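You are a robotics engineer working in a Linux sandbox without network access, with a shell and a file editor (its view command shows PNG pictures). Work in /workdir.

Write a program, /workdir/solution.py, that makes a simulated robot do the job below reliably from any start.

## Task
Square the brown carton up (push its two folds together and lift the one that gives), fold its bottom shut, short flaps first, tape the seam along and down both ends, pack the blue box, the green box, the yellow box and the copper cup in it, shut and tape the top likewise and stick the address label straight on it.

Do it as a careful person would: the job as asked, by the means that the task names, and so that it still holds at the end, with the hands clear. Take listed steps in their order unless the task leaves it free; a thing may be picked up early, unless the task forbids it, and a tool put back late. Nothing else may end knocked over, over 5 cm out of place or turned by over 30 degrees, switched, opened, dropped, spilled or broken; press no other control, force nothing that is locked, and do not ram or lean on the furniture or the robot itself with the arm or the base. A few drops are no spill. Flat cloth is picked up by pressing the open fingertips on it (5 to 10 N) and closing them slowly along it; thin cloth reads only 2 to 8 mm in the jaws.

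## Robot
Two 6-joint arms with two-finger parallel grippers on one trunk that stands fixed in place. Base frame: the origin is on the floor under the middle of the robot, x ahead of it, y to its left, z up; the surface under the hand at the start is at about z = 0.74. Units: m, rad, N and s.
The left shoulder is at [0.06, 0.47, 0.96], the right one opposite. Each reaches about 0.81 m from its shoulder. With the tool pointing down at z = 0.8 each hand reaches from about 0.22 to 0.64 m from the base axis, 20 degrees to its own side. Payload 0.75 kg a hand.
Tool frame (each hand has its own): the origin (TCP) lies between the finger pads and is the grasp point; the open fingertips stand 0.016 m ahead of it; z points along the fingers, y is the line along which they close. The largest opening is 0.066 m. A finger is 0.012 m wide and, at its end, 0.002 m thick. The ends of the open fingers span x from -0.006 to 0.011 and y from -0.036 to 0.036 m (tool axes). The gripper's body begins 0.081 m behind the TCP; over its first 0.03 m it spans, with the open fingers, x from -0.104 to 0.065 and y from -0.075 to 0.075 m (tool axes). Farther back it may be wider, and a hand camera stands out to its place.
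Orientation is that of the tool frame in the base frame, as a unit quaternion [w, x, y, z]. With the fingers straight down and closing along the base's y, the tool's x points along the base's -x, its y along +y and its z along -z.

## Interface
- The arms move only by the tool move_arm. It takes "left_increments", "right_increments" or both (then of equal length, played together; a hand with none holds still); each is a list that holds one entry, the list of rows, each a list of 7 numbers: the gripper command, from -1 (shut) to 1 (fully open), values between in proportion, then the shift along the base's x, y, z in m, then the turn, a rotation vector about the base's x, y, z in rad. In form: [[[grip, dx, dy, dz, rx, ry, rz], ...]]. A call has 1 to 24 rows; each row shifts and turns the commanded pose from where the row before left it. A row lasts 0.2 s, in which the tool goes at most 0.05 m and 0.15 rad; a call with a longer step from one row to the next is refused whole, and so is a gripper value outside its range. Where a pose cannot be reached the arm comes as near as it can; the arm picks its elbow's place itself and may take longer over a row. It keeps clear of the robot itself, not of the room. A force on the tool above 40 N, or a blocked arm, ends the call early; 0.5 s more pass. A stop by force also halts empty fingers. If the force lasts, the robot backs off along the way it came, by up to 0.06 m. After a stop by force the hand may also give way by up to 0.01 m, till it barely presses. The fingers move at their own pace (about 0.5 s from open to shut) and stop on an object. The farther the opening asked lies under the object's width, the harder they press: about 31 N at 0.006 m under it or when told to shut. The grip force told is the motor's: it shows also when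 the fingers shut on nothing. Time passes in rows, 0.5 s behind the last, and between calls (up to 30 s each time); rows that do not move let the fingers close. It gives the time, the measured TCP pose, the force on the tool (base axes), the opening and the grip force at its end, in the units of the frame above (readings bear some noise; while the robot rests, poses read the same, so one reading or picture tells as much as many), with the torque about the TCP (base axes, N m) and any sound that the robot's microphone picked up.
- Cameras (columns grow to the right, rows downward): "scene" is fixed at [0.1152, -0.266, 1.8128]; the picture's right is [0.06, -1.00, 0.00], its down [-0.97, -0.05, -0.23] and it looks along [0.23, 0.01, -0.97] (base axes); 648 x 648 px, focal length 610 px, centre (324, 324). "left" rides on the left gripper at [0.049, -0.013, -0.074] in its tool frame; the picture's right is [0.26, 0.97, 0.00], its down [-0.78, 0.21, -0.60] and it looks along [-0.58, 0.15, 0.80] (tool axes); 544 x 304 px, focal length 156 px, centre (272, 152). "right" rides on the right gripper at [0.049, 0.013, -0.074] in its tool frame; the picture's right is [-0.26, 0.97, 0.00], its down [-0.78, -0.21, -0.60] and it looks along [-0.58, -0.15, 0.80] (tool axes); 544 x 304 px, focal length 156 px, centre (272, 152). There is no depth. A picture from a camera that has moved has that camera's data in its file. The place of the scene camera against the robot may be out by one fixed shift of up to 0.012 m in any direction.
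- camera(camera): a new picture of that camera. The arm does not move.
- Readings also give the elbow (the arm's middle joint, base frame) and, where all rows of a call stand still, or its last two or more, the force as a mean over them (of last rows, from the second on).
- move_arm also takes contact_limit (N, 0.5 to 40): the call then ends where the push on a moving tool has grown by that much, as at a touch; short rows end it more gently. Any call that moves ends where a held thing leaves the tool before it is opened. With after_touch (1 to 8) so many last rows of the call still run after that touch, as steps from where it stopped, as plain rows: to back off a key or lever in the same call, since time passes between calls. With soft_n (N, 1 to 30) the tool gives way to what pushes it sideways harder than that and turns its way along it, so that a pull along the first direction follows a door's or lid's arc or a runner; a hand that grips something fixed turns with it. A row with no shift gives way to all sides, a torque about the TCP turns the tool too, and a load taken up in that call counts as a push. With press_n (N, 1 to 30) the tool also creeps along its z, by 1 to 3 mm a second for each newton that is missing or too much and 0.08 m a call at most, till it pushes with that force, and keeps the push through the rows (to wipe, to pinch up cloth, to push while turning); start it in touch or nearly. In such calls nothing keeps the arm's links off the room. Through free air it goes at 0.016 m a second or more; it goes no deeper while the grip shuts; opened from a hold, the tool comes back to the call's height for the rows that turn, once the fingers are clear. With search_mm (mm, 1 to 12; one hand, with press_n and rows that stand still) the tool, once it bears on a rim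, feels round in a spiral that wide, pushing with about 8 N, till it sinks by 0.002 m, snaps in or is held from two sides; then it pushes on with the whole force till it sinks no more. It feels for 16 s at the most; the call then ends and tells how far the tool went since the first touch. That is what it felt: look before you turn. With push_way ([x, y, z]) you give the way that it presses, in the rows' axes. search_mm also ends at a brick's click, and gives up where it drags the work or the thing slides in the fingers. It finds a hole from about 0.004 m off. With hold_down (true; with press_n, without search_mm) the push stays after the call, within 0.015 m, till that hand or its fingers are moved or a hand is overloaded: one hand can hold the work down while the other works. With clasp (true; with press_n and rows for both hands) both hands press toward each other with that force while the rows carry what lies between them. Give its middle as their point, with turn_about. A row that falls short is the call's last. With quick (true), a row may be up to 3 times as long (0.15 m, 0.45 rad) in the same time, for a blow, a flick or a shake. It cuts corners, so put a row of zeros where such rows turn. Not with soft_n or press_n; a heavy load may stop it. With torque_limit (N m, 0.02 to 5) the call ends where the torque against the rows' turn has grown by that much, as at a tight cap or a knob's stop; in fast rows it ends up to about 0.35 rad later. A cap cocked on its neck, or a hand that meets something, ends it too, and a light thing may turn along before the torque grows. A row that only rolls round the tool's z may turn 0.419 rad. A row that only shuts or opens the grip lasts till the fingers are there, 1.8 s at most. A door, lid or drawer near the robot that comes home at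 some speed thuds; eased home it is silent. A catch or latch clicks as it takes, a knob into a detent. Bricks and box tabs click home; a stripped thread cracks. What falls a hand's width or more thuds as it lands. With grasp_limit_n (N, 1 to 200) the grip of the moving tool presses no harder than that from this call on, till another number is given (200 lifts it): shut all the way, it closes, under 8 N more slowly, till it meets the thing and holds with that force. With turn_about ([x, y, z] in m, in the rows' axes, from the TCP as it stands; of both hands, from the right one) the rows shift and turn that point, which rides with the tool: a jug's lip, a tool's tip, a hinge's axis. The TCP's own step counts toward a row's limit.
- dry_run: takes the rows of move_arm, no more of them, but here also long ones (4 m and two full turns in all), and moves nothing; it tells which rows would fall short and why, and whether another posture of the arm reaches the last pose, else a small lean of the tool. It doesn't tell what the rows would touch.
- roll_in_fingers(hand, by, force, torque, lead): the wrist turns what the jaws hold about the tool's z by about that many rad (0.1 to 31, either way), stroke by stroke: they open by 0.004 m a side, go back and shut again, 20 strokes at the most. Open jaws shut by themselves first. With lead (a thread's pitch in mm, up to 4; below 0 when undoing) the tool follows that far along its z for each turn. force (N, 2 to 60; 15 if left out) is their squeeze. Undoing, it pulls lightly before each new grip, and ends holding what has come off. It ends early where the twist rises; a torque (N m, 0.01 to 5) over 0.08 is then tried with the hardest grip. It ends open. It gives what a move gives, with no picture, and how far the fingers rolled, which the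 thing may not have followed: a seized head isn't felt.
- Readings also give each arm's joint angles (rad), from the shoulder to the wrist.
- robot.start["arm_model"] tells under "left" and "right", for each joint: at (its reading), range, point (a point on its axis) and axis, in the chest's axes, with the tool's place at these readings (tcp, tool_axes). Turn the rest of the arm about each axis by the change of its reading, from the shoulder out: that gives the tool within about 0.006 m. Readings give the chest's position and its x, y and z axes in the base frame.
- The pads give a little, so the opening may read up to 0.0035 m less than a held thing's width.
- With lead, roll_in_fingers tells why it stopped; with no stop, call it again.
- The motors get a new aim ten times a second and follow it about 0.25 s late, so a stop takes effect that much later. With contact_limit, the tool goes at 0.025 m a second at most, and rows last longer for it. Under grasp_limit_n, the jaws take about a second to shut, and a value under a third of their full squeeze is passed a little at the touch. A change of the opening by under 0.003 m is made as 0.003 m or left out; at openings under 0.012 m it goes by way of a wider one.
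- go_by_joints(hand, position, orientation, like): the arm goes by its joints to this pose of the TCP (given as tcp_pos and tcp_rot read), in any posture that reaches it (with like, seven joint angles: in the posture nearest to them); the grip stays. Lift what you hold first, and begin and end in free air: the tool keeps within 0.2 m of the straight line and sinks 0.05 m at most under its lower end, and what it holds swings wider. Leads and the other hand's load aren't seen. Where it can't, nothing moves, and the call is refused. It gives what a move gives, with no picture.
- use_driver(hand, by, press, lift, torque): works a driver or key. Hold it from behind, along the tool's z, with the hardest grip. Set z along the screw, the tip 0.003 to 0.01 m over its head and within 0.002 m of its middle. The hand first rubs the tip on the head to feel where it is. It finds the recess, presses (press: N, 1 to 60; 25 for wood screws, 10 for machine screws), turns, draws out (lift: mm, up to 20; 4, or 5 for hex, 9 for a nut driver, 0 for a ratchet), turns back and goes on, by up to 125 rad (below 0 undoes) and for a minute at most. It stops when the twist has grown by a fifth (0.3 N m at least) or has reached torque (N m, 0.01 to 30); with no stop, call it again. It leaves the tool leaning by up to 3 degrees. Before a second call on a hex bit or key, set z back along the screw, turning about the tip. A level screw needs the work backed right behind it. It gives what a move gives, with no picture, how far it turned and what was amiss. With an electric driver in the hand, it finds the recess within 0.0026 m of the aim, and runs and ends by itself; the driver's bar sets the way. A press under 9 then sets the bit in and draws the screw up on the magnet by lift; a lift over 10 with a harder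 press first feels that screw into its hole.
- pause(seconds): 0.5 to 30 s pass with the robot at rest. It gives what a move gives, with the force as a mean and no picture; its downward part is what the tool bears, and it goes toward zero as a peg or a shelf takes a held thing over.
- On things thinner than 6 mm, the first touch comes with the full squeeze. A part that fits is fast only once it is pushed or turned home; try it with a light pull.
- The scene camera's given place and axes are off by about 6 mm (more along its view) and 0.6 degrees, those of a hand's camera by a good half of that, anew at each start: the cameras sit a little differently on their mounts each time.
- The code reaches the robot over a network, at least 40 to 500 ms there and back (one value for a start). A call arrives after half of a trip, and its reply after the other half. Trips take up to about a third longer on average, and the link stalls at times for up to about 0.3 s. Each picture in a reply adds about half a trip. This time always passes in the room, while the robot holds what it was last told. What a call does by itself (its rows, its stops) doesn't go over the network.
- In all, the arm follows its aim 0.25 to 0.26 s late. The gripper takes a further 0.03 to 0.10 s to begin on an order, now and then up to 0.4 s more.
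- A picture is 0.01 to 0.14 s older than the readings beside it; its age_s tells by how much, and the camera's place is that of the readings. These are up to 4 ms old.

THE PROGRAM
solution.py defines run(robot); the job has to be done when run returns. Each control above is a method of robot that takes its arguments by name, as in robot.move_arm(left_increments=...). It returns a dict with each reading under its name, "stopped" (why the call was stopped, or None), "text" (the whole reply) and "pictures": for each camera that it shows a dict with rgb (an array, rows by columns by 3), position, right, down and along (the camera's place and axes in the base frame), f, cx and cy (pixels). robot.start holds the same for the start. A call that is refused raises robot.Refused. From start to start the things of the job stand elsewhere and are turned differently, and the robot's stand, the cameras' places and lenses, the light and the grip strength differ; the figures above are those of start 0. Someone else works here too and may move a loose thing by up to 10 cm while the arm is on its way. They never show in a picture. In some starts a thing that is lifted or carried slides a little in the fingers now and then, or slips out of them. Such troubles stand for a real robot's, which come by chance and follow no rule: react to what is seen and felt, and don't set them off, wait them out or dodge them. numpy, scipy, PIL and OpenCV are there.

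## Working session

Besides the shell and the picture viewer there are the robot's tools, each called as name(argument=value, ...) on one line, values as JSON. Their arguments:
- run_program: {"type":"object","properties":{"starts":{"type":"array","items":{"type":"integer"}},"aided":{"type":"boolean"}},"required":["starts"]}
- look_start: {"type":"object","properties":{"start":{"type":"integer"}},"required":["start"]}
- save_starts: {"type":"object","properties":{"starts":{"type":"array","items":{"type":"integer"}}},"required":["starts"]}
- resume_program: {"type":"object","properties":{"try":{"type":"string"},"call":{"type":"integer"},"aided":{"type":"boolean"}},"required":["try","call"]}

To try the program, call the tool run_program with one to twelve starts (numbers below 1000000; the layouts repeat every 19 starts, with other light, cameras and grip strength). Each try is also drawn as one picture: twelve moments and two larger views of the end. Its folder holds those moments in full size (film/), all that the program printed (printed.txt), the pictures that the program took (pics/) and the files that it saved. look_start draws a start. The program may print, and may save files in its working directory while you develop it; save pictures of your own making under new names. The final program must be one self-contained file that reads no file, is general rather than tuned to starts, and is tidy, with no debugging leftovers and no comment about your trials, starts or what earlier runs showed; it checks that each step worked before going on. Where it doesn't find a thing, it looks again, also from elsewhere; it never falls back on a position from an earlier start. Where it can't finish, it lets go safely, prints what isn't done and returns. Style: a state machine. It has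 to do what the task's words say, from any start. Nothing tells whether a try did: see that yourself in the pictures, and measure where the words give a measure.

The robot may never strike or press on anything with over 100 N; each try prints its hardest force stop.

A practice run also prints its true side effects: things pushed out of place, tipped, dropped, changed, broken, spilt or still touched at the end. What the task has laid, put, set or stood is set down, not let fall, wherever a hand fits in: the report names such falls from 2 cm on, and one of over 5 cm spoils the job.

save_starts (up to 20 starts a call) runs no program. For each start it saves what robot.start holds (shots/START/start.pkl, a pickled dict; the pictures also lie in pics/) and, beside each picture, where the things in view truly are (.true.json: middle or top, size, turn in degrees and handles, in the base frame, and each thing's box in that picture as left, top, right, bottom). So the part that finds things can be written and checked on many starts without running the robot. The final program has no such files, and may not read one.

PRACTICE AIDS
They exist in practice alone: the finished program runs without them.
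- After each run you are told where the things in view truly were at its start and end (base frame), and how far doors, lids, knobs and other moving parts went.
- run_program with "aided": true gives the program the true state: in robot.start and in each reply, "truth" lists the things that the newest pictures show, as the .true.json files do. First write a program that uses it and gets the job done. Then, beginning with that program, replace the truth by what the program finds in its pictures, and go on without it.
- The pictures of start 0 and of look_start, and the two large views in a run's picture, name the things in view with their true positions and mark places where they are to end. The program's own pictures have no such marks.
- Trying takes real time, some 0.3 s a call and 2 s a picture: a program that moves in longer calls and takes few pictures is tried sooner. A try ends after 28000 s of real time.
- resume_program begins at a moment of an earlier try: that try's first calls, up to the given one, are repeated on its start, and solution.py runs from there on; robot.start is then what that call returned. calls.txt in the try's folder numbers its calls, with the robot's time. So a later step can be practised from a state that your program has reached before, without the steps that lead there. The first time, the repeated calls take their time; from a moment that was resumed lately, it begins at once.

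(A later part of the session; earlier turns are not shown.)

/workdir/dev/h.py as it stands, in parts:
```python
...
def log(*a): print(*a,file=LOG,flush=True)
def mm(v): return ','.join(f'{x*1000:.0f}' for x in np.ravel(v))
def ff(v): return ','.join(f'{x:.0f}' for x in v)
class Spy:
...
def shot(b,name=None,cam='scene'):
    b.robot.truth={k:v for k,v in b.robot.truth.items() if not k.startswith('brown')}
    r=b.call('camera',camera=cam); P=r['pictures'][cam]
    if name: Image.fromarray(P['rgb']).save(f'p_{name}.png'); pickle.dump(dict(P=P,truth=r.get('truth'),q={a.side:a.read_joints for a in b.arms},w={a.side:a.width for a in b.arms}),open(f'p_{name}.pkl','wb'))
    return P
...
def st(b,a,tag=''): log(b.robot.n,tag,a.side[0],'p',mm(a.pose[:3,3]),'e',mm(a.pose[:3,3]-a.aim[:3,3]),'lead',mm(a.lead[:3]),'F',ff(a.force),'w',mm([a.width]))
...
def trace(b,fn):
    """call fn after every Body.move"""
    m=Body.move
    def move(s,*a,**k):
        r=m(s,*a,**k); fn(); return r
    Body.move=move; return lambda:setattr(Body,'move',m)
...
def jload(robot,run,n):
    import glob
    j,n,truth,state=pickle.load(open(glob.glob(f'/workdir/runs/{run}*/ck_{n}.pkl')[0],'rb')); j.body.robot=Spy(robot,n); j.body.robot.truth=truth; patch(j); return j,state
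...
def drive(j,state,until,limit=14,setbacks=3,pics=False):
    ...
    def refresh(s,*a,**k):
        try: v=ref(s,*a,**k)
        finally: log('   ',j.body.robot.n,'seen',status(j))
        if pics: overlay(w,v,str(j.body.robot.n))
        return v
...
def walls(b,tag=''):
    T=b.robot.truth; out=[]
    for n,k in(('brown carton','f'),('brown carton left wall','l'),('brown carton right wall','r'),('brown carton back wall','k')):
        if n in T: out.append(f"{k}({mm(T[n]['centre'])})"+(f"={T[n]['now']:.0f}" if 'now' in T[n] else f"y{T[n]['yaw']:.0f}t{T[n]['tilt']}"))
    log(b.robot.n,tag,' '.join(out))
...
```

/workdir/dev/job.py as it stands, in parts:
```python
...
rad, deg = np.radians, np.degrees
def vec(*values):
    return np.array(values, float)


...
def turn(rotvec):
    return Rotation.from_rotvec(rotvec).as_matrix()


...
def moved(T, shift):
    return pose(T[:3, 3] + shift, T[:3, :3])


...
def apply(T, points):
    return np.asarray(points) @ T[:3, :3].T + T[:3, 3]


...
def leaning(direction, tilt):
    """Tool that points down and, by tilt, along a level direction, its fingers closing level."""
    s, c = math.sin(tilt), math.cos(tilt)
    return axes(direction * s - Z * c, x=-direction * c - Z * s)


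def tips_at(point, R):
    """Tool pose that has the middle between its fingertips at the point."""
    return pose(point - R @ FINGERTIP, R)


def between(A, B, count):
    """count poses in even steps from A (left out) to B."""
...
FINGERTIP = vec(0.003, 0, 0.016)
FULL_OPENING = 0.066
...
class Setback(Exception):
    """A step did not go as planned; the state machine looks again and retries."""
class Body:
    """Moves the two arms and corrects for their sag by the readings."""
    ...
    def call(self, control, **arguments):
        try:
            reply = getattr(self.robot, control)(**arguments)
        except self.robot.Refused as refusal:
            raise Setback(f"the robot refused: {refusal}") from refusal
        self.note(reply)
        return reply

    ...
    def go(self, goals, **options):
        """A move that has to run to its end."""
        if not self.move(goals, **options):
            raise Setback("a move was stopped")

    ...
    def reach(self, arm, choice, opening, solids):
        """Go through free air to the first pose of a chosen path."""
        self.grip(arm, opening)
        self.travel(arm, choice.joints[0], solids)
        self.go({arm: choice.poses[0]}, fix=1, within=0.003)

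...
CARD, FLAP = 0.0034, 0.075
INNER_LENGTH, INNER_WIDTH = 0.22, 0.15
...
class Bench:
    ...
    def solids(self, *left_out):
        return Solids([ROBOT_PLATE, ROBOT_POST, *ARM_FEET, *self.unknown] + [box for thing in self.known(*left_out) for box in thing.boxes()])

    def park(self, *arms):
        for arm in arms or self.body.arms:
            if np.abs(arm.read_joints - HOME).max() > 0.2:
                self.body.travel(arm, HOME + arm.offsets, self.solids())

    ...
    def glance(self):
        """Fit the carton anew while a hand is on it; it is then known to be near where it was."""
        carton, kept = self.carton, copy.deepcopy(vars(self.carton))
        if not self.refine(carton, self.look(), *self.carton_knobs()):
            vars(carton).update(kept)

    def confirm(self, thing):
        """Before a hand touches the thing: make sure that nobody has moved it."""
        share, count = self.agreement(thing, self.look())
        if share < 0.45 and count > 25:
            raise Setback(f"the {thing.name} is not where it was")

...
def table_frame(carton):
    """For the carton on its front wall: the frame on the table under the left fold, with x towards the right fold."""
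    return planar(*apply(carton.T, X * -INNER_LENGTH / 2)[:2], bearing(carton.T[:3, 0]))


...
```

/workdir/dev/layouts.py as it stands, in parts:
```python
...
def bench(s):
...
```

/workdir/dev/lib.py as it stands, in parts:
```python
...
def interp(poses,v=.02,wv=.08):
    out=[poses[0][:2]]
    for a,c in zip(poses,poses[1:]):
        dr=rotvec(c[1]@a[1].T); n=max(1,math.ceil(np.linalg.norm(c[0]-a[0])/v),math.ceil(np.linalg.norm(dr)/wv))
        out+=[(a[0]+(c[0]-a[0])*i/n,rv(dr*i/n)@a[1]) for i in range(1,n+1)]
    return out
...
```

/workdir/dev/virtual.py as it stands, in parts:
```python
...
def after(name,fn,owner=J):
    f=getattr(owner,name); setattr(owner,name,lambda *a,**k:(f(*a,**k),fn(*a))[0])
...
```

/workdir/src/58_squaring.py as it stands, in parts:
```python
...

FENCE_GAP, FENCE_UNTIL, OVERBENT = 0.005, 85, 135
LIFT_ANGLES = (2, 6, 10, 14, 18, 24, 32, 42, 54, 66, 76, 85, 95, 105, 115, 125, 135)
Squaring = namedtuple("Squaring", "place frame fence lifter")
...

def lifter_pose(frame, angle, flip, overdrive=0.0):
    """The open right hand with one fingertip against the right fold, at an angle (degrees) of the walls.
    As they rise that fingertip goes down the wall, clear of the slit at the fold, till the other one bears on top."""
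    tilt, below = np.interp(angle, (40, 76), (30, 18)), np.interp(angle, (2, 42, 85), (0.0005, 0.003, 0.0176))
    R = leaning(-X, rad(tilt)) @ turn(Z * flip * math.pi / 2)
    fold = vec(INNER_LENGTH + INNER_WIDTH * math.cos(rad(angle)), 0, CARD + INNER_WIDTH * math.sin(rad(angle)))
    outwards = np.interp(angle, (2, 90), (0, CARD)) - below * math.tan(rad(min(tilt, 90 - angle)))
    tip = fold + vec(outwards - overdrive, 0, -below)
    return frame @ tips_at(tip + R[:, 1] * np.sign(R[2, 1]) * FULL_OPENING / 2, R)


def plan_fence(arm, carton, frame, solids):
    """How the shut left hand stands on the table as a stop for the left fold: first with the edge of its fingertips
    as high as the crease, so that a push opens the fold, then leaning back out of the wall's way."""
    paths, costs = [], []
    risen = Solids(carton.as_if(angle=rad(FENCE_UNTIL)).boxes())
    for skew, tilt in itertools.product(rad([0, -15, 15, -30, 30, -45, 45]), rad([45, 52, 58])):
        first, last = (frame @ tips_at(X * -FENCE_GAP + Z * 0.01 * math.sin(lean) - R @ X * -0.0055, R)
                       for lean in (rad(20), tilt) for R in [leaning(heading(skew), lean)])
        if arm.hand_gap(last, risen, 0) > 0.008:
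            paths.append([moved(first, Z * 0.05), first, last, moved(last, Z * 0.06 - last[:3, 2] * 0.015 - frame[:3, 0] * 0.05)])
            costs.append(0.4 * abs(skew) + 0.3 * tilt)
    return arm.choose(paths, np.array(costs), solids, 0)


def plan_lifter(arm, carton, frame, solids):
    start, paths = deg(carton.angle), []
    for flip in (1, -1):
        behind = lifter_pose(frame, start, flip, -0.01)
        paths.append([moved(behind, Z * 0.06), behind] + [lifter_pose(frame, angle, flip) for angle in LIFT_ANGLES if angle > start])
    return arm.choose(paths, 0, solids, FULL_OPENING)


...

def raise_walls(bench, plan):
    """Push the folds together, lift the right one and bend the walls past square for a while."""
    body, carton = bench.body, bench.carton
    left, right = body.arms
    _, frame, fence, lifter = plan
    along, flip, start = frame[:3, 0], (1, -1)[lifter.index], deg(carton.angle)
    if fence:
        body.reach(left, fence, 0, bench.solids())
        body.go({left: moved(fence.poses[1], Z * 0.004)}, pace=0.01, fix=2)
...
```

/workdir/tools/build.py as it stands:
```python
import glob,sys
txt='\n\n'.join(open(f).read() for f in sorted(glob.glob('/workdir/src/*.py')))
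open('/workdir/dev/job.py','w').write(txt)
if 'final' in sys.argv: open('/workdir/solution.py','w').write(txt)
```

```bash
cd /workdir; tools/sm 8 | cut -c1-220
```

```text
== 124_start39
survey:0 square:100 
  SETBACK 242 the carton is not to be seen ['square', 'refresh', 'refresh']
square:245 
  SETBACK 246 the carton is not to be seen ['square', 'refresh', 'refresh']
square:249 
  SETBACK 250 the carton is not to be seen ['square', 'refresh', 'refresh']
square:253 
  SETBACK 254 the carton is not to be seen ['square', 'refresh', 'refresh']
square:257 
  SETBACK 258 the carton is not to be seen ['square', 'refresh', 'refresh']
square:261 
  SETBACK 262 the carton is not to be seen ['square', 'refresh', 'refresh']
263 END square cart(97,477;37) labe(5,0;0) tape(3,-1;-1) gree(5,2;-0) yell(4,1;0) blue(6,-1;0) copp(4,0;-37) leaf(9,-6;-4)
real 314 s
== 124_start40
survey:0 square:94 
  ! 211 move_arm stopped in row 2 (right hand): the force on the tool passed its limit at 40 N (the reading []
square:234 
  ! 357 move_arm stopped in row 3 (right hand): the force on the tool passed its limit at 40 N (the reading []
  SETBACK 357 a move was stopped ['square', 'g', 'raise_walls', 'go']
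square:366 
  SETBACK 383 the copper cup is not between the fingers ['square', 'store_one', '<genexpr>', 'transfer', 'g', 'take', 'check_hold']
square:389 
  SETBACK 408 no free way for the right arm ['square', 'refresh', 'refresh', 'park', 'travel']
square:414 
  refused 455 go_by_joints it found no way there; nothing moved
  SETBACK 455 the right arm refused a move ['square', 'refresh', 'refresh', 'park', 'travel']
square:461 
2447 END square cart(-50,-14;14) labe(3,-2;-0) tape(-2,-2;0) gree(4,-1;0) yell(3,0;-2) blue(4,2;3) copp(4,-1;-46) leaf(2,-2;0)
real 1603 s
== 124_start42
survey:0 square:100 
  ! 279 move_arm stopped in row 3 (right hand): the force on the tool passed its limit at 41 N (the reading []
  SETBACK 279 a move was stopped ['square', 'g', 'raise_walls', 'go']
square:288 
  ! 342 move_arm stopped in row 2 (right hand): the force on the tool passed its limit at 43 N (the reading []
  SETBACK 342 a move was stopped ['square', 'g', 'raise_walls', 'go']
square:351 
  SETBACK 369 the copper cup is not between the fingers ['square', 'store_one', '<genexpr>', 'transfer', 'g', 'take', 'check_hold']
square:375 fold_short:469 
  refused 473 go_by_joints it found no way there; nothing moved
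  SETBACK 473 the right arm refused a move ['fold_short', 'bring', 'g', 'pinch_and_lead', 'reach', 'travel']
fold_short:478 
  refused 484 go_by_joints it found no way there; nothing moved
  SETBACK 484 the right arm refused a move ['fold_short', 'bring', 'g', 'pinch_and_lead', 'reach', 'travel']
fold_short:489 
  refused 495 go_by_joints it found no way there; nothing moved
  SETBACK 495 the right arm refused a move ['fold_short', 'bring', 'g', 'pinch_and_lead', 'reach', 'travel']
496 END fold_short cart(-2,1;0) labe(-1,2;-1) tape(-1,1;1) gree(-1,2;-1) yell(-3,4;-1) blue(-3,4;0) copp(0,5;-78) leaf(-1,1;0)
real 502 s
== 124_start44
survey:0 square:97 
  SETBACK 135 the green box is not where it was ['square', 'store_one', '<genexpr>', 'transfer', 'g', 'take', 'look_closely']
square:141 
  ! 240 move_arm stopped in row 2 (right hand): the force on the tool passed its limit at 40 N (the reading []
square:260 
  ! 386 move_arm stopped in row 3 (right hand): the force on the tool passed its limit at 45 N (the reading []
  SETBACK 386 a move was stopped ['square', 'g', 'raise_walls', 'go']
square:395 
  SETBACK 597 the carton is not to be seen ['square', 'refresh', 'refresh']
square:600 
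  SETBACK 601 the carton is not to be seen ['square', 'refresh', 'refresh']
square:604 
  SETBACK 605 the carton is not to be seen ['square', 'refresh', 'refresh']
square:608 
  SETBACK 609 the carton is not to be seen ['square', 'refresh', 'refresh']
610 END square cart(137,570;17) labe(-2,2;1) tape(4,2;2) gree(-4,4;1) yell(-1,-1;0) blue(-1,4;2) copp(-2,1;-65) leaf(3,0;-2)
real 563 s
== 124_start45
survey:0 square:101 
  SETBACK 102 there is no room to square the carton ['square']
square:105 
  SETBACK 106 there is no room to square the carton ['square']
square:109 
  SETBACK 110 there is no room to square the carton ['square']
square:113 
  SETBACK 114 there is no room to square the carton ['square']
square:117 
  SETBACK 118 there is no room to square the carton ['square']
square:121 
  SETBACK 122 there is no room to square the carton ['square']
123 END square cart(-1,-3;-1) labe(2,-3;-1) tape(-2,-4;-0) gree(4,-2;-0) yell(2,-2;-0) blue(4,-4;0) copp(2,-2;35) leaf(5,-9;-3)
real 221 s
== 124_start46
survey:0 square:101 
  ! 242 move_arm stopped in row 2 (right hand): the force on the tool passed its limit at 41 N (the reading []
  SETBACK 242 a move was stopped ['square', 'g', 'raise_walls', 'go']
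square:251 
  ! 345 move_arm stopped in row 1 (right hand): the force on the tool passed its limit at 40 N (the reading []
  SETBACK 345 a move was stopped ['square', 'g', 'raise_walls', 'go']
square:354 
  ! 466 move_arm stopped in row 2 (right hand): the force on the tool passed its limit at 40 N (the reading []
square:486 
  ! 579 move_arm stopped in row 2 (right hand): the force on the tool passed its limit at 40 N (the reading []
square:598 
  ! 707 move_arm stopped in row 2 (right hand): the force on the tool passed its limit at 40 N (the reading []
square:728 
  SETBACK 773 there is no room to square the carton ['square']
square:776 
  SETBACK 777 there is no room to square the carton ['square']
square:780 
  SETBACK 781 there is no room to square the carton ['square']
square:784 
  SETBACK 785 there is no room to square the carton ['square']
786 END square labe(1,-5;1) tape(-5,-4;0) gree(-2,-2;-1) yell(-1,2;-2) blue(-1,-1;-5) copp(-1,-1;68) leaf(-1,-11;-3)
real 896 s
== 124_start50
survey:0 square:101 
  ! 282 move_arm stopped in row 4 (right hand): the force on the tool passed its limit at 45 N (the reading []
  SETBACK 282 a move was stopped ['square', 'g', 'raise_walls', 'go']
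square:291 
  ! 344 move_arm stopped in row 2 (right hand): the force on the tool passed its limit at 40 N (the reading []
square:364 
  SETBACK 384 no free way for the right arm ['square', 'refresh', 'refresh', 'park', 'travel']
square:389 
  SETBACK 707 there is no room to square the carton ['square']
square:710 
  SETBACK 711 there is no room to square the carton ['square']
square:714 
  SETBACK 715 there is no room to square the carton ['square']
square:718 
  SETBACK 719 there is no room to square the carton ['square']
720 END square cart(-86,123;-0) labe(2,2;1) tape(6,1;1) gree(4,3;-0) yell(0,0;0) blue(-0,6;1) copp(2,4;-75) leaf(-7,3;-1)
real 850 s
== 124_start54
survey:0 square:95 
    233 ['heard: thud']
    338 ['heard: thud']
  SETBACK 341 the carton is not where it was ['square', 'g', 'raise_walls', 'confirm']
square:347 
  SETBACK 349 the carton is not to be seen ['square', 'refresh', 'refresh']
square:352 
  SETBACK 353 the carton is not to be seen ['square', 'refresh', 'refresh']
square:356 
  SETBACK 357 the carton is not to be seen ['square', 'refresh', 'refresh']
square:360 
  SETBACK 361 the carton is not to be seen ['square', 'refresh', 'refresh']
square:364 
  SETBACK 365 the carton is not to be seen ['square', 'refresh', 'refresh']
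366 END square cart(544,-190;65) labe(3,-4;-0) tape(-6,-7;-1) gree(2,-2;-0) yell(8,-2;1) blue(-56,-38;-24) copp(4,-2;35) leaf(-1,-9;-1)
real 399 s
```

View /workdir/runs/124_start39/film.png

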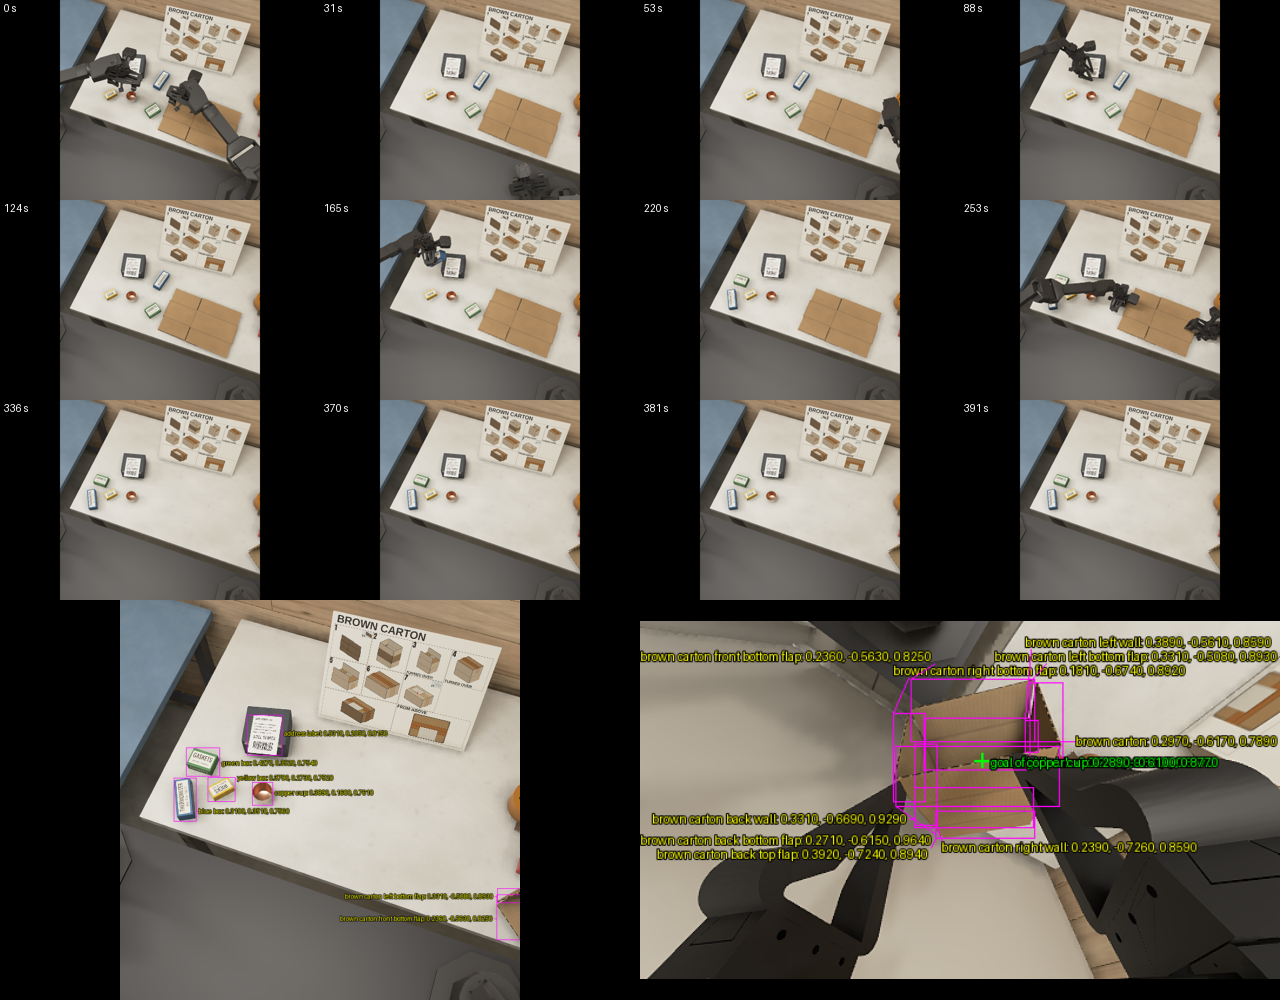

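```bash
cd /workdir && cut -c1-170 runs/124_start39/log.txt | head -22; echo; cut -c1-170 runs/124_start40/log.txt | head -36
```

```text
0 survey
100 square
    101 seen C(394,-145) y-95 r90 a3/2 s0,0,0,0 l0,0,0,0 [] err cart(3,-2;-1)
  > 101 take left blue box
129 square
    132 seen C(394,-145) y-95 r90 a3/2 s0,0,0,0 l0,0,0,0 [] err cart(3,-2;-1)
  > 132 take left green box
158 square
    162 seen C(394,-145) y-95 r90 a3/2 s0,0,0,0 l0,0,0,0 [] err cart(3,-2;-1)
  > 162 raise_walls
239 square
    242 seen C(394,-140) y-95 r90 a85/84 s0,0,0,0 l-1,-0,-0,0 [] err cart(97,477;37)
  SETBACK 242 the carton is not to be seen ['square', 'refresh', 'refresh']
245 square
    246 seen C(394,-140) y-95 r90 a85/96 s0,0,0,0 l-1,-0,-0,2 [] err cart(97,477;37)
  SETBACK 246 the carton is not to be seen ['square', 'refresh', 'refresh']
249 square
    250 seen C(394,-140) y-95 r90 a85/96 s0,0,0,0 l-1,-1,1,2 [] err cart(97,477;37)
  SETBACK 250 the carton is not to be seen ['square', 'refresh', 'refresh']
253 square
    254 seen C(394,-140) y-95 r90 a85/96 s0,0,0,0 l-2,-2,2,3 [] err cart(97,477;37)
  SETBACK 254 the carton is not to be seen ['square', 'refresh', 'refresh']

0 survey
94 square
    95 seen C(421,-127) y-91 r90 a3/2 s0,0,0,0 l0,0,0,0 [] err cart(1,-2;-1)
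  > 95 take left blue box
124 square
    127 seen C(421,-127) y-91 r90 a3/2 s0,0,0,0 l0,0,0,0 [] err cart(1,-2;-1)
  > 127 take left green box
155 square
    159 seen C(421,-127) y-91 r90 a3/2 s0,0,0,0 l0,0,0,0 [] err cart(1,-2;-1)
  > 159 raise_walls
  ! 211 move_arm stopped in row 2 (right hand): the force on the tool passed its limit at 40 N (the reading []
234 square
    238 seen C(433,-64) y-93 r90 a32/32 s0,0,0,0 l0,0,-0,0 [] err cart(1,-2;-1)
  > 238 take left yellow box
263 square
    267 seen C(433,-64) y-93 r90 a32/32 s0,0,0,0 l1,-1,-1,1 [] err cart(1,-2;-1)
  > 267 slide right carton
281 square
    285 seen C(432,-61) y-93 r90 a13/12 s0,0,0,0 l2,-0,1,2 [] err cart(1,-2;-1)
  > 285 slide right carton
300 square
    304 seen C(416,-79) y-94 r90 a5/5 s0,0,0,0 l2,-0,1,2 [] err cart(1,-2;-0)
  > 304 raise_walls
  ! 357 move_arm stopped in row 3 (right hand): the force on the tool passed its limit at 40 N (the reading []
  SETBACK 357 a move was stopped ['square', 'g', 'raise_walls', 'go']
366 square
    373 seen C(429,-17) y-96 r90 a33/34 s0,0,0,0 l2,-0,-1,2 [] err cart(2,-2;0)
  > 373 take left copper cup
  SETBACK 383 the copper cup is not between the fingers ['square', 'store_one', '<genexpr>', 'transfer', 'g', 'take', 'check_hold']
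389 square
    393 seen C(429,-17) y-96 r90 a33/34 s0,0,0,0 l1,-0,-2,2 [] err cart(2,-2;0)
  > 393 slide right carton
408 square
    408 seen C(422,-90) y-90 r90 a33/6 s0,0,0,0 l1,-0,-2,2 [] err cart(-5,-67;5)
  SETBACK 408 no free way for the right arm ['square', 'refresh', 'refresh', 'park', 'travel']
414 square
```

```bash
cd /workdir && cat >> dev/h.py <<'EOF'

def square_trace(j,pics=()):
    """after each move: right fingertip (lower one) and left fingertip in the table frame of the carton as planned, true angle/tilt/shift"""
    w=j.bench; b=j.body; F=np.linalg.inv(table_frame(w.carton)); k=[0]; c0=vec(*b.robot.truth['brown carton']['centre'])
    def fn():
        T=b.robot.truth; c=T['brown carton']; r=b.right; tips=[apply(F@r.pose,FINGERTIP+Y*s*r.width/2) for s in(1,-1)]; low=min(tips,key=lambda p:p[2])
        a=[t['now'] for n,t in T.items() if n.endswith('left wall') and 'now' in t]
        log(k[0],b.robot.n,'R',mm(low),'F',ff(F[:3,:3]@r.force),'| L',mm(apply(F,b.left.tip)),'F',ff(F[:3,:3]@b.left.force),'| a',a and round(a[0]),'c',mm(F[:3,:3]@(vec(*c['centre'])-c0)),'y%.0f t%s'%(c['yaw'],c['tilt']))
        if k[0] in pics: shot(b,f'k{k[0]}'); shot(b,f'r{k[0]}','right'); shot(b,f'l{k[0]}','left')
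        k[0]+=1
    return trace(b,fn)
EOF
cat > solution.py <<'EOF'
import sys; sys.path.insert(0,'/workdir/dev')
from h import *
def run(robot):
    j,s=jload(robot,'124_start40',155); j.bench.refresh(); square_trace(j,(8,12,16,18,20))
    drive(j,s,('fold_short',),1,1)
EOF
sed -n 155,160p runs/124_start40/calls.txt | cut -c1-150
```

```text
155 243.5 s move_arm
156 245.0 s go_by_joints
157 246.5 s go_by_joints
158 248.0 s go_by_joints
159 248.2 s camera
160 250.8 s move_arm
```

resume_program(try="124_start40", call=155, aided=true)

```text
start 40: the program ran to its end; ended at 369 s after 93 calls; force stops 0; side effects: none; picture: runs/125_start40/film.png
truly, at the start (base frame, m): brown carton middle [0.42, -0.125, 0.742], turned -90.0 degrees; blue box middle [0.539, 0.047, 0.756], turned -13.0 degrees; brown carton inside top [0.375, -0.125, 0.818], turned -90.0 degrees; green box middle [0.354, 0.036, 0.754], turned -15.0 degrees; yellow box middle [0.414, 0.164, 0.752], turned -107.0 degrees; copper cup middle [0.351, 0.262, 0.761], turned -135.0 degrees; address label middle [0.52, 0.185, 0.815], turned -90.0 degrees; brown carton left bottom flap middle [0.335, -0.09, 0.748], turned to 0.0 degrees (shut 90.0, open 0.0); brown carton front bottom flap middle [0.331, -0.125, 0.742], turned to 0.0 degrees (shut 90.0, open 0.0); brown carton left wall middle [0.42, -0.09, 0.748], turned to 2.0 degrees (shut 90.0, open 0.0); brown carton back bottom flap middle [0.331, -0.275, 0.751], turned to 0.0 degrees (shut 90.0, open 0.0); brown carton back wall middle [0.42, -0.275, 0.751], turned to 178.0 degrees (shut 90.0, open 0.0); brown carton left top flap middle [0.505, -0.09, 0.748], turned to 0.0 degrees (shut 90.0, open 0.0); brown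 carton front top flap middle [0.509, -0.125, 0.742], turned to 0.0 degrees (shut 90.0, open 0.0); label feeder middle [0.546, 0.185, 0.777], turned -90.0 degrees; brown carton back top flap middle [0.509, -0.275, 0.751], turned to 0.0 degrees (shut 90.0, open 0.0)
truly, at the end (base frame, m): brown carton middle [0.43, -0.065, 0.742], turned -92.0 degrees; blue box middle [0.311, 0.352, 0.756], turned -151.0 degrees; brown carton inside top [0.385, -0.063, 0.818], turned -92.0 degrees; green box middle [0.432, 0.303, 0.754], turned -60.0 degrees; yellow box middle [0.414, 0.164, 0.752], turned -107.0 degrees; copper cup middle [0.351, 0.262, 0.761], turned -135.0 degrees; address label middle [0.52, 0.185, 0.815], turned -90.0 degrees; brown carton back wall middle [0.425, -0.189, 0.829], turned to 146.1 degrees (shut 90.0, open 0.0); brown carton back bottom flap middle [0.336, -0.186, 0.829], turned to 0.0 degrees (shut 90.0, open 0.0); brown carton right bottom flap middle [0.338, -0.235, 0.784], turned to -0.0 degrees (shut 90.0, open 0.0); brown carton back top flap middle [0.514, -0.193, 0.829], turned to 0.0 degrees (shut 90.0, open 0.0); brown carton front bottom flap middle [0.341, -0.061, 0.743], turned to 1.2 degrees (shut 90.0, open 0.0); brown carton left wall middle [0.432, -0.016, 0.787], turned to 33.9 degrees (shut 90.0, open 0.0); brown carton left bottom flap middle [0.347, -0.013, 0.787], turned to 0.0 degrees (shut 90.0, open 0.0); brown carton front top flap middle [0.519, -0.068, 0.742], turned to 0.1 degrees (shut 90.0, open 0.0); brown carton left top flap middle [0.517, -0.019, 0.787], turned to 0.0 degrees (shut 90.0, open 0.0)
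truly, parts that move: brown carton left bottom flap turns from 90 (shut) to 0 (open) degrees: 0 at the start, 0 to 0 on the way, 0 at the end; brown carton front bottom flap turns from 90 (shut) to 0 (open) degrees: 0 at the start, 0 to 1.4 on the way, 1.2 at the end; brown carton left wall turns from 90 (shut) to 0 (open) degrees: 2 at the start, 2 to 84.5 on the way, 33.9 at the end; brown carton back bottom flap turns from 90 (shut) to 0 (open) degrees: 0 at the start, 0 to 0 on the way, 0 at the end; brown carton back wall turns from 90 (shut) to 0 (open) degrees: 178 at the start, 95.5 to 178 on the way, 146.1 at the end; brown carton left top flap turns from 90 (shut) to 0 (open) degrees: 0 at the start, 0 to 0 on the way, 0 at the end; brown carton front top flap turns from 90 (shut) to 0 (open) degrees: 0 at the start, 0 to 0.1 on the way, 0.1 at the end; brown carton back top flap turns from 90 (shut) to 0 (open) degrees: 0 at the start, 0 to 0 on the way, 0 at the end
```

```bash
cd /workdir && cut -c1-150 $(ls -d runs/*|tail -1)/log.txt
```

```text
159 square
    160 seen C(421,-127) y-91 r90 a3/2 s0,0,0,0 l0,0,0,0 [] err cart(1,-2;-1)
0 168 R 575,-238,362 F 0,-0,1 | L -11,-34,49 F -12,-9,0 | a 2 c 0,0,0 y-90 t0
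1 169 R 575,-238,362 F 1,0,-0 | L -10,-34,6 F -6,-5,3 | a 2 c 0,0,0 y-90 t0
2 170 R 575,-238,362 F -0,0,-0 | L -10,-34,1 F -10,-8,7 | a 2 c 0,0,0 y-90 t0
3 174 R 381,-35,69 F -0,2,4 | L -9,-33,1 F -8,-5,10 | a 2 c 0,0,0 y-90 t0
4 177 R 379,-35,13 F 0,2,2 | L -9,-33,1 F -7,-5,9 | a 2 c 0,0,0 y-90 t0
5 180 R 377,-35,9 F 1,0,4 | L -9,-33,1 F -7,-6,8 | a 2 c 0,0,0 y-90 t0
6 183 R 371,-37,8 F 1,-7,2 | L -9,-33,1 F -6,-5,9 | a 2 c 0,0,0 y-90 t0
7 186 R 366,-35,9 F 4,-6,2 | L -9,-33,1 F -7,-4,9 | a 2 c -3,2,0 y-90 t0
8 187 R 366,-34,9 F 13,-6,1 | L -9,-33,1 F -8,-5,10 | a 2 c -3,2,0 y-90 t0
9 192 R 363,-34,18 F 12,2,-7 | L -11,-31,1 F -8,-4,11 | a 6 c -5,4,0 y-90 t0
10 194 R 361,-33,31 F 12,4,-7 | L -11,-31,1 F -8,-2,9 | a 11 c -5,4,0 y-90 t0
11 196 R 359,-33,41 F 13,6,-4 | L -11,-31,1 F -9,-2,9 | a 14 c -5,4,0 y-90 t0
12 197 R 358,-34,47 F 12,2,-6 | L -11,-31,1 F -8,-3,9 | a 17 c -5,4,0 y-90 t0
13 201 R 352,-36,62 F 12,-1,-4 | L -11,-31,1 F -9,-3,9 | a 23 c -4,3,0 y-91 t0
14 202 R 351,-36,63 F 11,0,-3 | L -11,-31,2 F -4,3,15 | a 24 c -5,3,0 y-91 t0
15 203 R 343,-35,82 F 9,-0,-5 | L -11,-30,2 F -3,4,13 | a 32 c -4,4,0 y-91 t0
16 204 R 343,-35,82 F 8,0,-3 | L -10,-29,3 F -4,5,14 | a 32 c -4,5,1 y-91 t1
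17 208 R 329,-35,101 F 5,1,-6 | L -10,-29,3 F -5,1,12 | a 41 c -4,5,1 y-91 t1
18 209 R 329,-35,102 F 6,1,-4 | L -9,-29,4 F -5,1,8 | a 42 c -3,5,2 y-91 t1
19 214 R 306,-32,122 F 9,4,8 | L -9,-28,4 F -6,1,8 | a 54 c -3,6,2 y-90 t1
20 215 R 306,-32,122 F 9,3,6 | L -8,-28,4 F -6,1,8 | a 54 c -3,6,2 y-91 t1
21 220 R 278,-31,139 F 13,-7,18 | L -9,-28,4 F -3,3,7 | a 67 c -4,7,3 y-90 t2
22 222 R 255,-32,147 F 10,-3,25 | L -9,-28,4 F -4,2,8 | a 77 c -3,7,3 y-90 t2
23 224 R 234,-34,151 F 3,5,32 | L -9,-28,4 F -2,2,6 | a 84 c -3,7,4 y-90 t2
24 225 R 234,-34,151 F 5,4,39 | L -9,-28,4 F -2,3,7 | a 84 c -3,7,4 y-90 t2
25 226 R 236,-33,151 F 2,-2,-1 | L -68,-26,71 F 7,9,-5 | a 34 c -60,9,0 y-92 t0
26 233 R 207,-34,152 F 6,-8,-1 | L -587,-226,363 F -2,4,3 | a 34 c -60,9,0 y-92 t0
27 235 R 182,-33,148 F -1,0,2 | L -587,-226,363 F -2,4,3 | a 34 c -60,9,0 y-92 t0
28 237 R 162,-34,139 F 7,-8,-0 | L -587,-227,362 F -1,4,2 | a 34 c -60,9,0 y-92 t0
29 238 R 144,-34,126 F 6,-7,0 | L -587,-227,362 F -2,4,2 | a 34 c -60,9,0 y-92 t0
30 239 R 128,-36,109 F 7,-7,1 | L -587,-227,362 F -2,4,2 | a 34 c -60,9,0 y-92 t0
31 242 R 152,-36,114 F -7,8,-2 | L -586,-228,363 F -1,1,0 | a 34 c -60,9,0 y-92 t0
32 243 R 170,-35,127 F -7,8,-3 | L -586,-228,363 F 0,2,1 | a 34 c -60,9,0 y-92 t0
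33 245 R 191,-35,137 F -6,10,-1 | L -586,-228,363 F -2,1,-0 | a 34 c -60,9,0 y-92 t0
34 246 R 210,-34,138 F -6,9,-3 | L -586,-228,363 F -1,1,-0 | a 34 c -60,9,0 y-92 t0
35 247 R 232,-34,140 F -5,9,-2 | L -586,-228,363 F 0,1,0 | a 34 c -60,9,0 y-92 t0
36 248 R 253,-35,202 F -1,1,-6 | L -586,-228,363 F -0,2,-1 | a 34 c -60,9,0 y-92 t0
248 END square cart(-9,-57;1) labe(3,-2;-0) tape(-2,-2;0) gree(4,-1;0) yell(3,-1;-1) blue(5,-2;1) copp(3,-1;-20) leaf(2,-2;0)
```

```bash
cd /workdir
cat > /tmp/e.py <<'EOF'
import re
s=open('/workdir/src/58_squaring.py').read()
a=s.index('def lifter_pose'); b=s.index('def plan_fence')
s=s[:a]+'''def lifter_pose(frame, angle, flip, overdrive=0.0, astride=True):
    """The open right hand at the right fold, at an angle (degrees) of the walls. It is either astride the fold,
    with one finger beside the wall and the other just over the top, or has a fingertip in the crease."""
    tilt, below = (22, 0.015) if astride else (30, 0.0005)
    R = leaning(-X, rad(tilt)) @ turn(Z * flip * math.pi / 2)
    fold = vec(INNER_LENGTH + INNER_WIDTH * math.cos(rad(angle)), 0, CARD + INNER_WIDTH * math.sin(rad(angle)))
    outwards = np.interp(angle, (2, 90), (0, CARD)) - below * math.tan(rad(min(tilt, 90 - angle)))
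    tip = fold + vec(outwards - overdrive, 0, -below)
    return frame @ tips_at(tip + R[:, 1] * np.sign(R[2, 1]) * FULL_OPENING / 2, R)


def angles_between(low, high):
    return [angle for angle in LIFT_ANGLES if low < angle <= high]


'''+s[b:]
s=s.replace('''FENCE_GAP, FENCE_UNTIL, OVERBENT = 0.005, 85, 135
''','''# Angles of the walls: they gape enough for a finger; the fold has been cracked; the fence must go; they stay square after.
GAPING, CRACKED, FENCE_UNTIL, OVERBENT = 11, 54, 85, 135
FENCE_GAP = 0.005
''')
s=s.replace('''        behind = lifter_pose(frame, start, flip, -0.01)
        paths.append([moved(behind, Z * 0.06), behind] + [lifter_pose(frame, angle, flip) for angle in LIFT_ANGLES if angle > start])
''','''        behind = lifter_pose(frame, start, flip, -0.012, start > GAPING)
        paths.append([moved(behind, Z * 0.06), behind]
                     + [lifter_pose(frame, angle, flip, 0, start > GAPING or angle > CRACKED) for angle in angles_between(start, OVERBENT)])
''')
a=s.index('def raise_walls')
s=s[:a]+'''def crack_open(bench, frame, flip):
    """Push the folds together with a fingertip in the crease, lift it and let it sink back; the tube then gapes.
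    Any higher, the crease would close on the fingertip."""
    body, arm, start, along = bench.body, bench.body.right, deg(bench.carton.angle), frame[:3, 0]
    for overdrive in (-0.012, -0.005, 0.002):
        body.go({arm: lifter_pose(frame, start, flip, overdrive, False)}, pace=0.003, fix=2, within=0.0007, loose=along)
    for angle in [start] + angles_between(start, CRACKED):
        overdrive = np.interp(angle, (2, 16, 24, 42), (0.01, 0.014, 0.012, 0.004))
        body.go({arm: lifter_pose(frame, angle, flip, overdrive, False)}, pace=0.008, fix=1, within=0.002, loose=along)
    for angle, overdrive in (42, 0), (30, -0.003), (20, -0.008), (18, -0.025):
        body.go({arm: lifter_pose(frame, angle, flip, overdrive, False)}, pace=0.01, fix=1, within=0.003)
    bench.carton.angle = rad(16)
    bench.glance()
    if deg(bench.carton.angle) < GAPING:
        raise Setback("the folds do not give")


def raise_walls(bench, plan):
    """Push the folds together, lift the right one and bend the walls past square for a while."""
    body, carton = bench.body, bench.carton
    left, right = body.arms
    _, frame, fence, lifter = plan
    along, flip = frame[:3, 0], (1, -1)[lifter.index]
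    if fence:
        body.reach(left, fence, 0, bench.solids())
        body.go({left: moved(fence.poses[1], Z * 0.004)}, pace=0.01, fix=2)
        body.go({left: moved(fence.poses[1], Z * -0.003)}, pace=0.003, fix=1, loose=Z)
    body.reach(right, lifter, FULL_OPENING, bench.solids())
    bench.confirm(carton)
    body.go({right: moved(lifter.poses[1], Z * 0.004)}, pace=0.01, fix=2)
    if fence:
        frame, carton.T = moved(frame, -along * FENCE_GAP), moved(carton.T, -along * FENCE_GAP)
    if deg(carton.angle) <= GAPING:
        crack_open(bench, frame, flip)
    start = deg(carton.angle)
    body.go({right: lifter_pose(frame, start, flip, -0.012)}, pace=0.01, fix=2, within=0.002)
    for angle in [start] + angles_between(start, FENCE_UNTIL):
        if fence and 30 < angle < 70:
            body.go({left: moved(between(*fence.poses[1:3], 30)[min(int(angle) - 30, 29)], Z * -0.005)})
        body.go({right: lifter_pose(frame, angle, flip, 0.004)}, pace=0.008, fix=1, within=0.002, loose=along)
    carton.angle = max(carton.angle, rad(FENCE_UNTIL))
    body.press(right, -Z, 10, wait=10, hold_down=True)
    if fence:
        body.go({left: fence.poses[3]})
        bench.park(left)
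    arc = angles_between(deg(carton.angle), OVERBENT)
    body.press(right, -Z, 10, [lifter_pose(frame, angle, flip, 0.004) for angle in arc], wait=1, pace=0.004, hold_down=True)
    body.call("pause", seconds=20)
    for angle in arc[-2::-1] + [FENCE_UNTIL]:
        body.go({right: lifter_pose(frame, angle, flip, -0.004)}, pace=0.012, fix=1, within=0.003)
    body.go({right: [moved(right.aim, along * 0.02 + Z * height) for height in (0.006, 0.065)]}, fix=1, within=0.005)
'''
open('/workdir/src/58_squaring.py','w').write(s)
EOF
python3 /tmp/e.py && python3 tools/build.py && cat > solution.py <<'EOF'
import sys; sys.path.insert(0,'/workdir/dev')
from h import *
def run(robot):
    j,s=jload(robot,'124_start40',155); j.bench.refresh(); undo=square_trace(j,())
    pr=Body.press
    def press(s,*a,**k):
        r=pr(s,*a,**k); log('press'); Body.move(s,{}) if 0 else None; walls(s); st(s,s.right); return r
    Body.press=press
    drive(j,s,('fold_short',),2,1)
EOF
```

```text
(no output)
```

resume_program(try="124_start40", call=155, aided=true)

```text
start 40: the program ran to its end; ended at 389 s after 96 calls; force stops 0; side effects: none; picture: runs/126_start40/film.png
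truly, at the start (base frame, m): brown carton middle [0.42, -0.125, 0.742], turned -90.0 degrees; blue box middle [0.539, 0.047, 0.756], turned -13.0 degrees; brown carton inside top [0.375, -0.125, 0.818], turned -90.0 degrees; green box middle [0.354, 0.036, 0.754], turned -15.0 degrees; yellow box middle [0.414, 0.164, 0.752], turned -107.0 degrees; copper cup middle [0.351, 0.262, 0.761], turned -135.0 degrees; address label middle [0.52, 0.185, 0.815], turned -90.0 degrees; brown carton left bottom flap middle [0.335, -0.09, 0.748], turned to 0.0 degrees (shut 90.0, open 0.0); brown carton front bottom flap middle [0.331, -0.125, 0.742], turned to 0.0 degrees (shut 90.0, open 0.0); brown carton left wall middle [0.42, -0.09, 0.748], turned to 2.0 degrees (shut 90.0, open 0.0); brown carton back bottom flap middle [0.331, -0.275, 0.751], turned to 0.0 degrees (shut 90.0, open 0.0); brown carton back wall middle [0.42, -0.275, 0.751], turned to 178.0 degrees (shut 90.0, open 0.0); brown carton left top flap middle [0.505, -0.09, 0.748], turned to 0.0 degrees (shut 90.0, open 0.0); brown carton front top flap middle [0.509, -0.125, 0.742], turned to 0.0 degrees (shut 90.0, open 0.0); label feeder middle [0.546, 0.185, 0.777], turned -90.0 degrees; brown carton back top flap middle [0.509, -0.275, 0.751], turned to 0.0 degrees (shut 90.0, open 0.0)
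truly, at the end (base frame, m): blue box middle [0.311, 0.352, 0.756], turned -151.0 degrees; green box middle [0.432, 0.303, 0.754], turned -60.0 degrees; yellow box middle [0.414, 0.164, 0.752], turned -107.0 degrees; copper cup middle [0.351, 0.262, 0.761], turned -135.0 degrees; address label middle [0.52, 0.185, 0.815], turned -90.0 degrees; red tape gun middle [0.449, -0.511, 0.769], turned 2.0 degrees
truly, parts that move: brown carton left bottom flap turns from 90 (shut) to 0 (open) degrees: 0 at the start, 0 to 0 on the way, 0 at the end; brown carton front bottom flap turns from 90 (shut) to 0 (open) degrees: 0 at the start, 0 to 1.4 on the way, 1.3 at the end; brown carton left wall turns from 90 (shut) to 0 (open) degrees: 2 at the start, 2 to 135 on the way, 92.9 at the end; brown carton back bottom flap turns from 90 (shut) to 0 (open) degrees: 0 at the start, 0 to 0 on the way, 0 at the end; brown carton back wall turns from 90 (shut) to 0 (open) degrees: 178 at the start, 45 to 178 on the way, 87.1 at the end; brown carton left top flap turns from 90 (shut) to 0 (open) degrees: 0 at the start, 0 to 0 on the way, 0 at the end; brown carton front top flap turns from 90 (shut) to 0 (open) degrees: 0 at the start, 0 to 1.3 on the way, 1.2 at the end; brown carton back top flap turns from 90 (shut) to 0 (open) degrees: 0 at the start, 0 to 0 on the way, 0 at the end
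```

```bash
cd /workdir && cut -c1-150 $(ls -d runs/*|tail -1)/log.txt | tail -n +14
```

```text
11 196 R 359,-35,40 F 11,3,-6 | L -11,-33,2 F -7,-3,10 | a 14 c 0,0,0 y-90 t0
12 197 R 356,-35,50 F 11,2,-5 | L -11,-33,2 F -7,-4,11 | a 18 c 0,0,0 y-90 t0
13 198 R 351,-36,65 F 10,-1,-5 | L -11,-33,2 F -7,-4,10 | a 24 c 0,0,0 y-90 t0
14 200 R 341,-36,84 F 7,1,-3 | L -11,-33,2 F -7,-3,10 | a 32 c 0,0,0 y-90 t0
15 201 R 329,-35,102 F 4,-0,-7 | L -11,-33,2 F -7,-2,11 | a 40 c 0,0,0 y-90 t0
16 202 R 306,-35,124 F 2,-1,-7 | L -11,-33,2 F -7,-3,11 | a 53 c 0,0,0 y-90 t0
17 204 R 330,-33,104 F 2,2,4 | L -11,-33,2 F -5,-3,10 | a 39 c 0,0,0 y-90 t0
18 205 R 347,-35,79 F -1,2,4 | L -11,-33,2 F -5,-2,11 | a 16 c 0,0,0 y-90 t0
19 206 R 364,-35,55 F -0,1,4 | L -11,-33,2 F -5,-3,10 | a 16 c 0,0,0 y-90 t0
20 207 R 383,-33,49 F -1,1,2 | L -11,-33,2 F -6,-2,10 | a 16 c 0,0,0 y-90 t0
21 209 R 366,-37,29 F 0,-3,4 | L -11,-33,2 F -6,-4,10 | a 16 c 0,0,0 y-90 t0
22 211 R 353,-34,29 F 3,-7,3 | L -11,-33,2 F -4,-3,9 | a 16 c 0,0,0 y-90 t0
23 213 R 352,-35,31 F 1,6,-5 | L -11,-33,2 F -4,-2,9 | a 17 c 0,0,0 y-90 t0
24 215 R 347,-36,49 F 0,-1,-7 | L -11,-33,2 F -5,-2,9 | a 23 c 0,0,0 y-90 t0
25 216 R 346,-35,49 F 1,1,-6 | L -9,-32,2 F 2,6,12 | a 26 c 0,0,0 y-90 t0
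26 217 R 338,-34,67 F 3,0,-7 | L -9,-32,2 F 2,5,12 | a 32 c 0,0,0 y-90 t0
27 218 R 338,-34,68 F 2,-0,-6 | L -8,-31,3 F 1,5,10 | a 33 c 0,0,0 y-90 t0
28 220 R 322,-32,91 F 0,7,-5 | L -8,-31,3 F 1,4,10 | a 42 c 0,0,0 y-90 t0
29 221 R 322,-32,92 F 0,7,-4 | L -7,-31,4 F 0,5,5 | a 41 c 0,0,0 y-90 t0
30 222 R 301,-34,110 F 3,-0,-6 | L -8,-31,4 F -0,4,7 | a 53 c 0,0,0 y-90 t0
31 223 R 300,-34,111 F 2,0,-5 | L -7,-31,4 F -1,2,6 | a 54 c 0,0,0 y-90 t0
32 224 R 275,-34,125 F 4,-1,-6 | L -7,-31,4 F -3,-0,7 | a 64 c 0,0,0 y-90 t0
33 226 R 252,-32,139 F 2,4,3 | L -7,-31,4 F -3,-1,6 | a 74 c 0,0,0 y-90 t0
34 228 R 230,-34,139 F 7,-7,1 | L -7,-31,4 F -1,0,7 | a 86 c 0,0,0 y-90 t0
press
229  f(420,-125,742)y-90t0 l(427,-13,825)=90 r(420,-310,744)=2 k(429,-127,898)=90
229  r p 386,-217,899 e 0,0,0 lead 0,0,0 F 1,-4,14 w 66
35 230 R 225,-31,130 F 2,0,13 | L -68,-34,57 F 7,8,-5 | a 88 c 0,0,0 y-90 t0
press
235  f(420,-125,742)y-90t0 l(429,50,795)=135 r(420,-310,744)=2 k(429,-8,851)=45
235  r p 382,-120,854 e 0,0,0 lead 0,0,0 F -8,-10,14 w 66
36 238 R 149,-36,109 F -7,8,-4 | L -586,-228,362 F -2,2,0 | a 122 c 0,0,0 y-90 t0
37 239 R 168,-35,122 F -7,8,-4 | L -586,-228,362 F -1,1,-0 | a 111 c 0,0,0 y-90 t0
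38 241 R 190,-35,134 F -4,6,-5 | L -586,-228,362 F -1,1,1 | a 100 c 0,0,0 y-90 t0
39 243 R 212,-36,139 F -5,9,-1 | L -586,-228,362 F -1,1,1 | a 93 c 0,0,0 y-90 t0
40 244 R 236,-36,139 F -6,8,-3 | L -586,-228,362 F -1,1,0 | a 93 c 0,0,0 y-90 t0
41 245 R 257,-35,200 F -1,-0,-6 | L -586,-228,362 F -1,2,0 | a 93 c 0,0,0 y-90 t0
245 square
    251 seen C(430,-117) y-90 r90 a93/93 s0,0,0,0 l-2,0,-2,0 [] err cart(10,8;-0)
251 END fold_short cart(10,8;-0) labe(3,-2;-0) tape(-2,-2;0) gree(4,-1;0) yell(3,-1;-1) blue(4,2;3) copp(3,-1;-20) leaf(2,-2;0)
```

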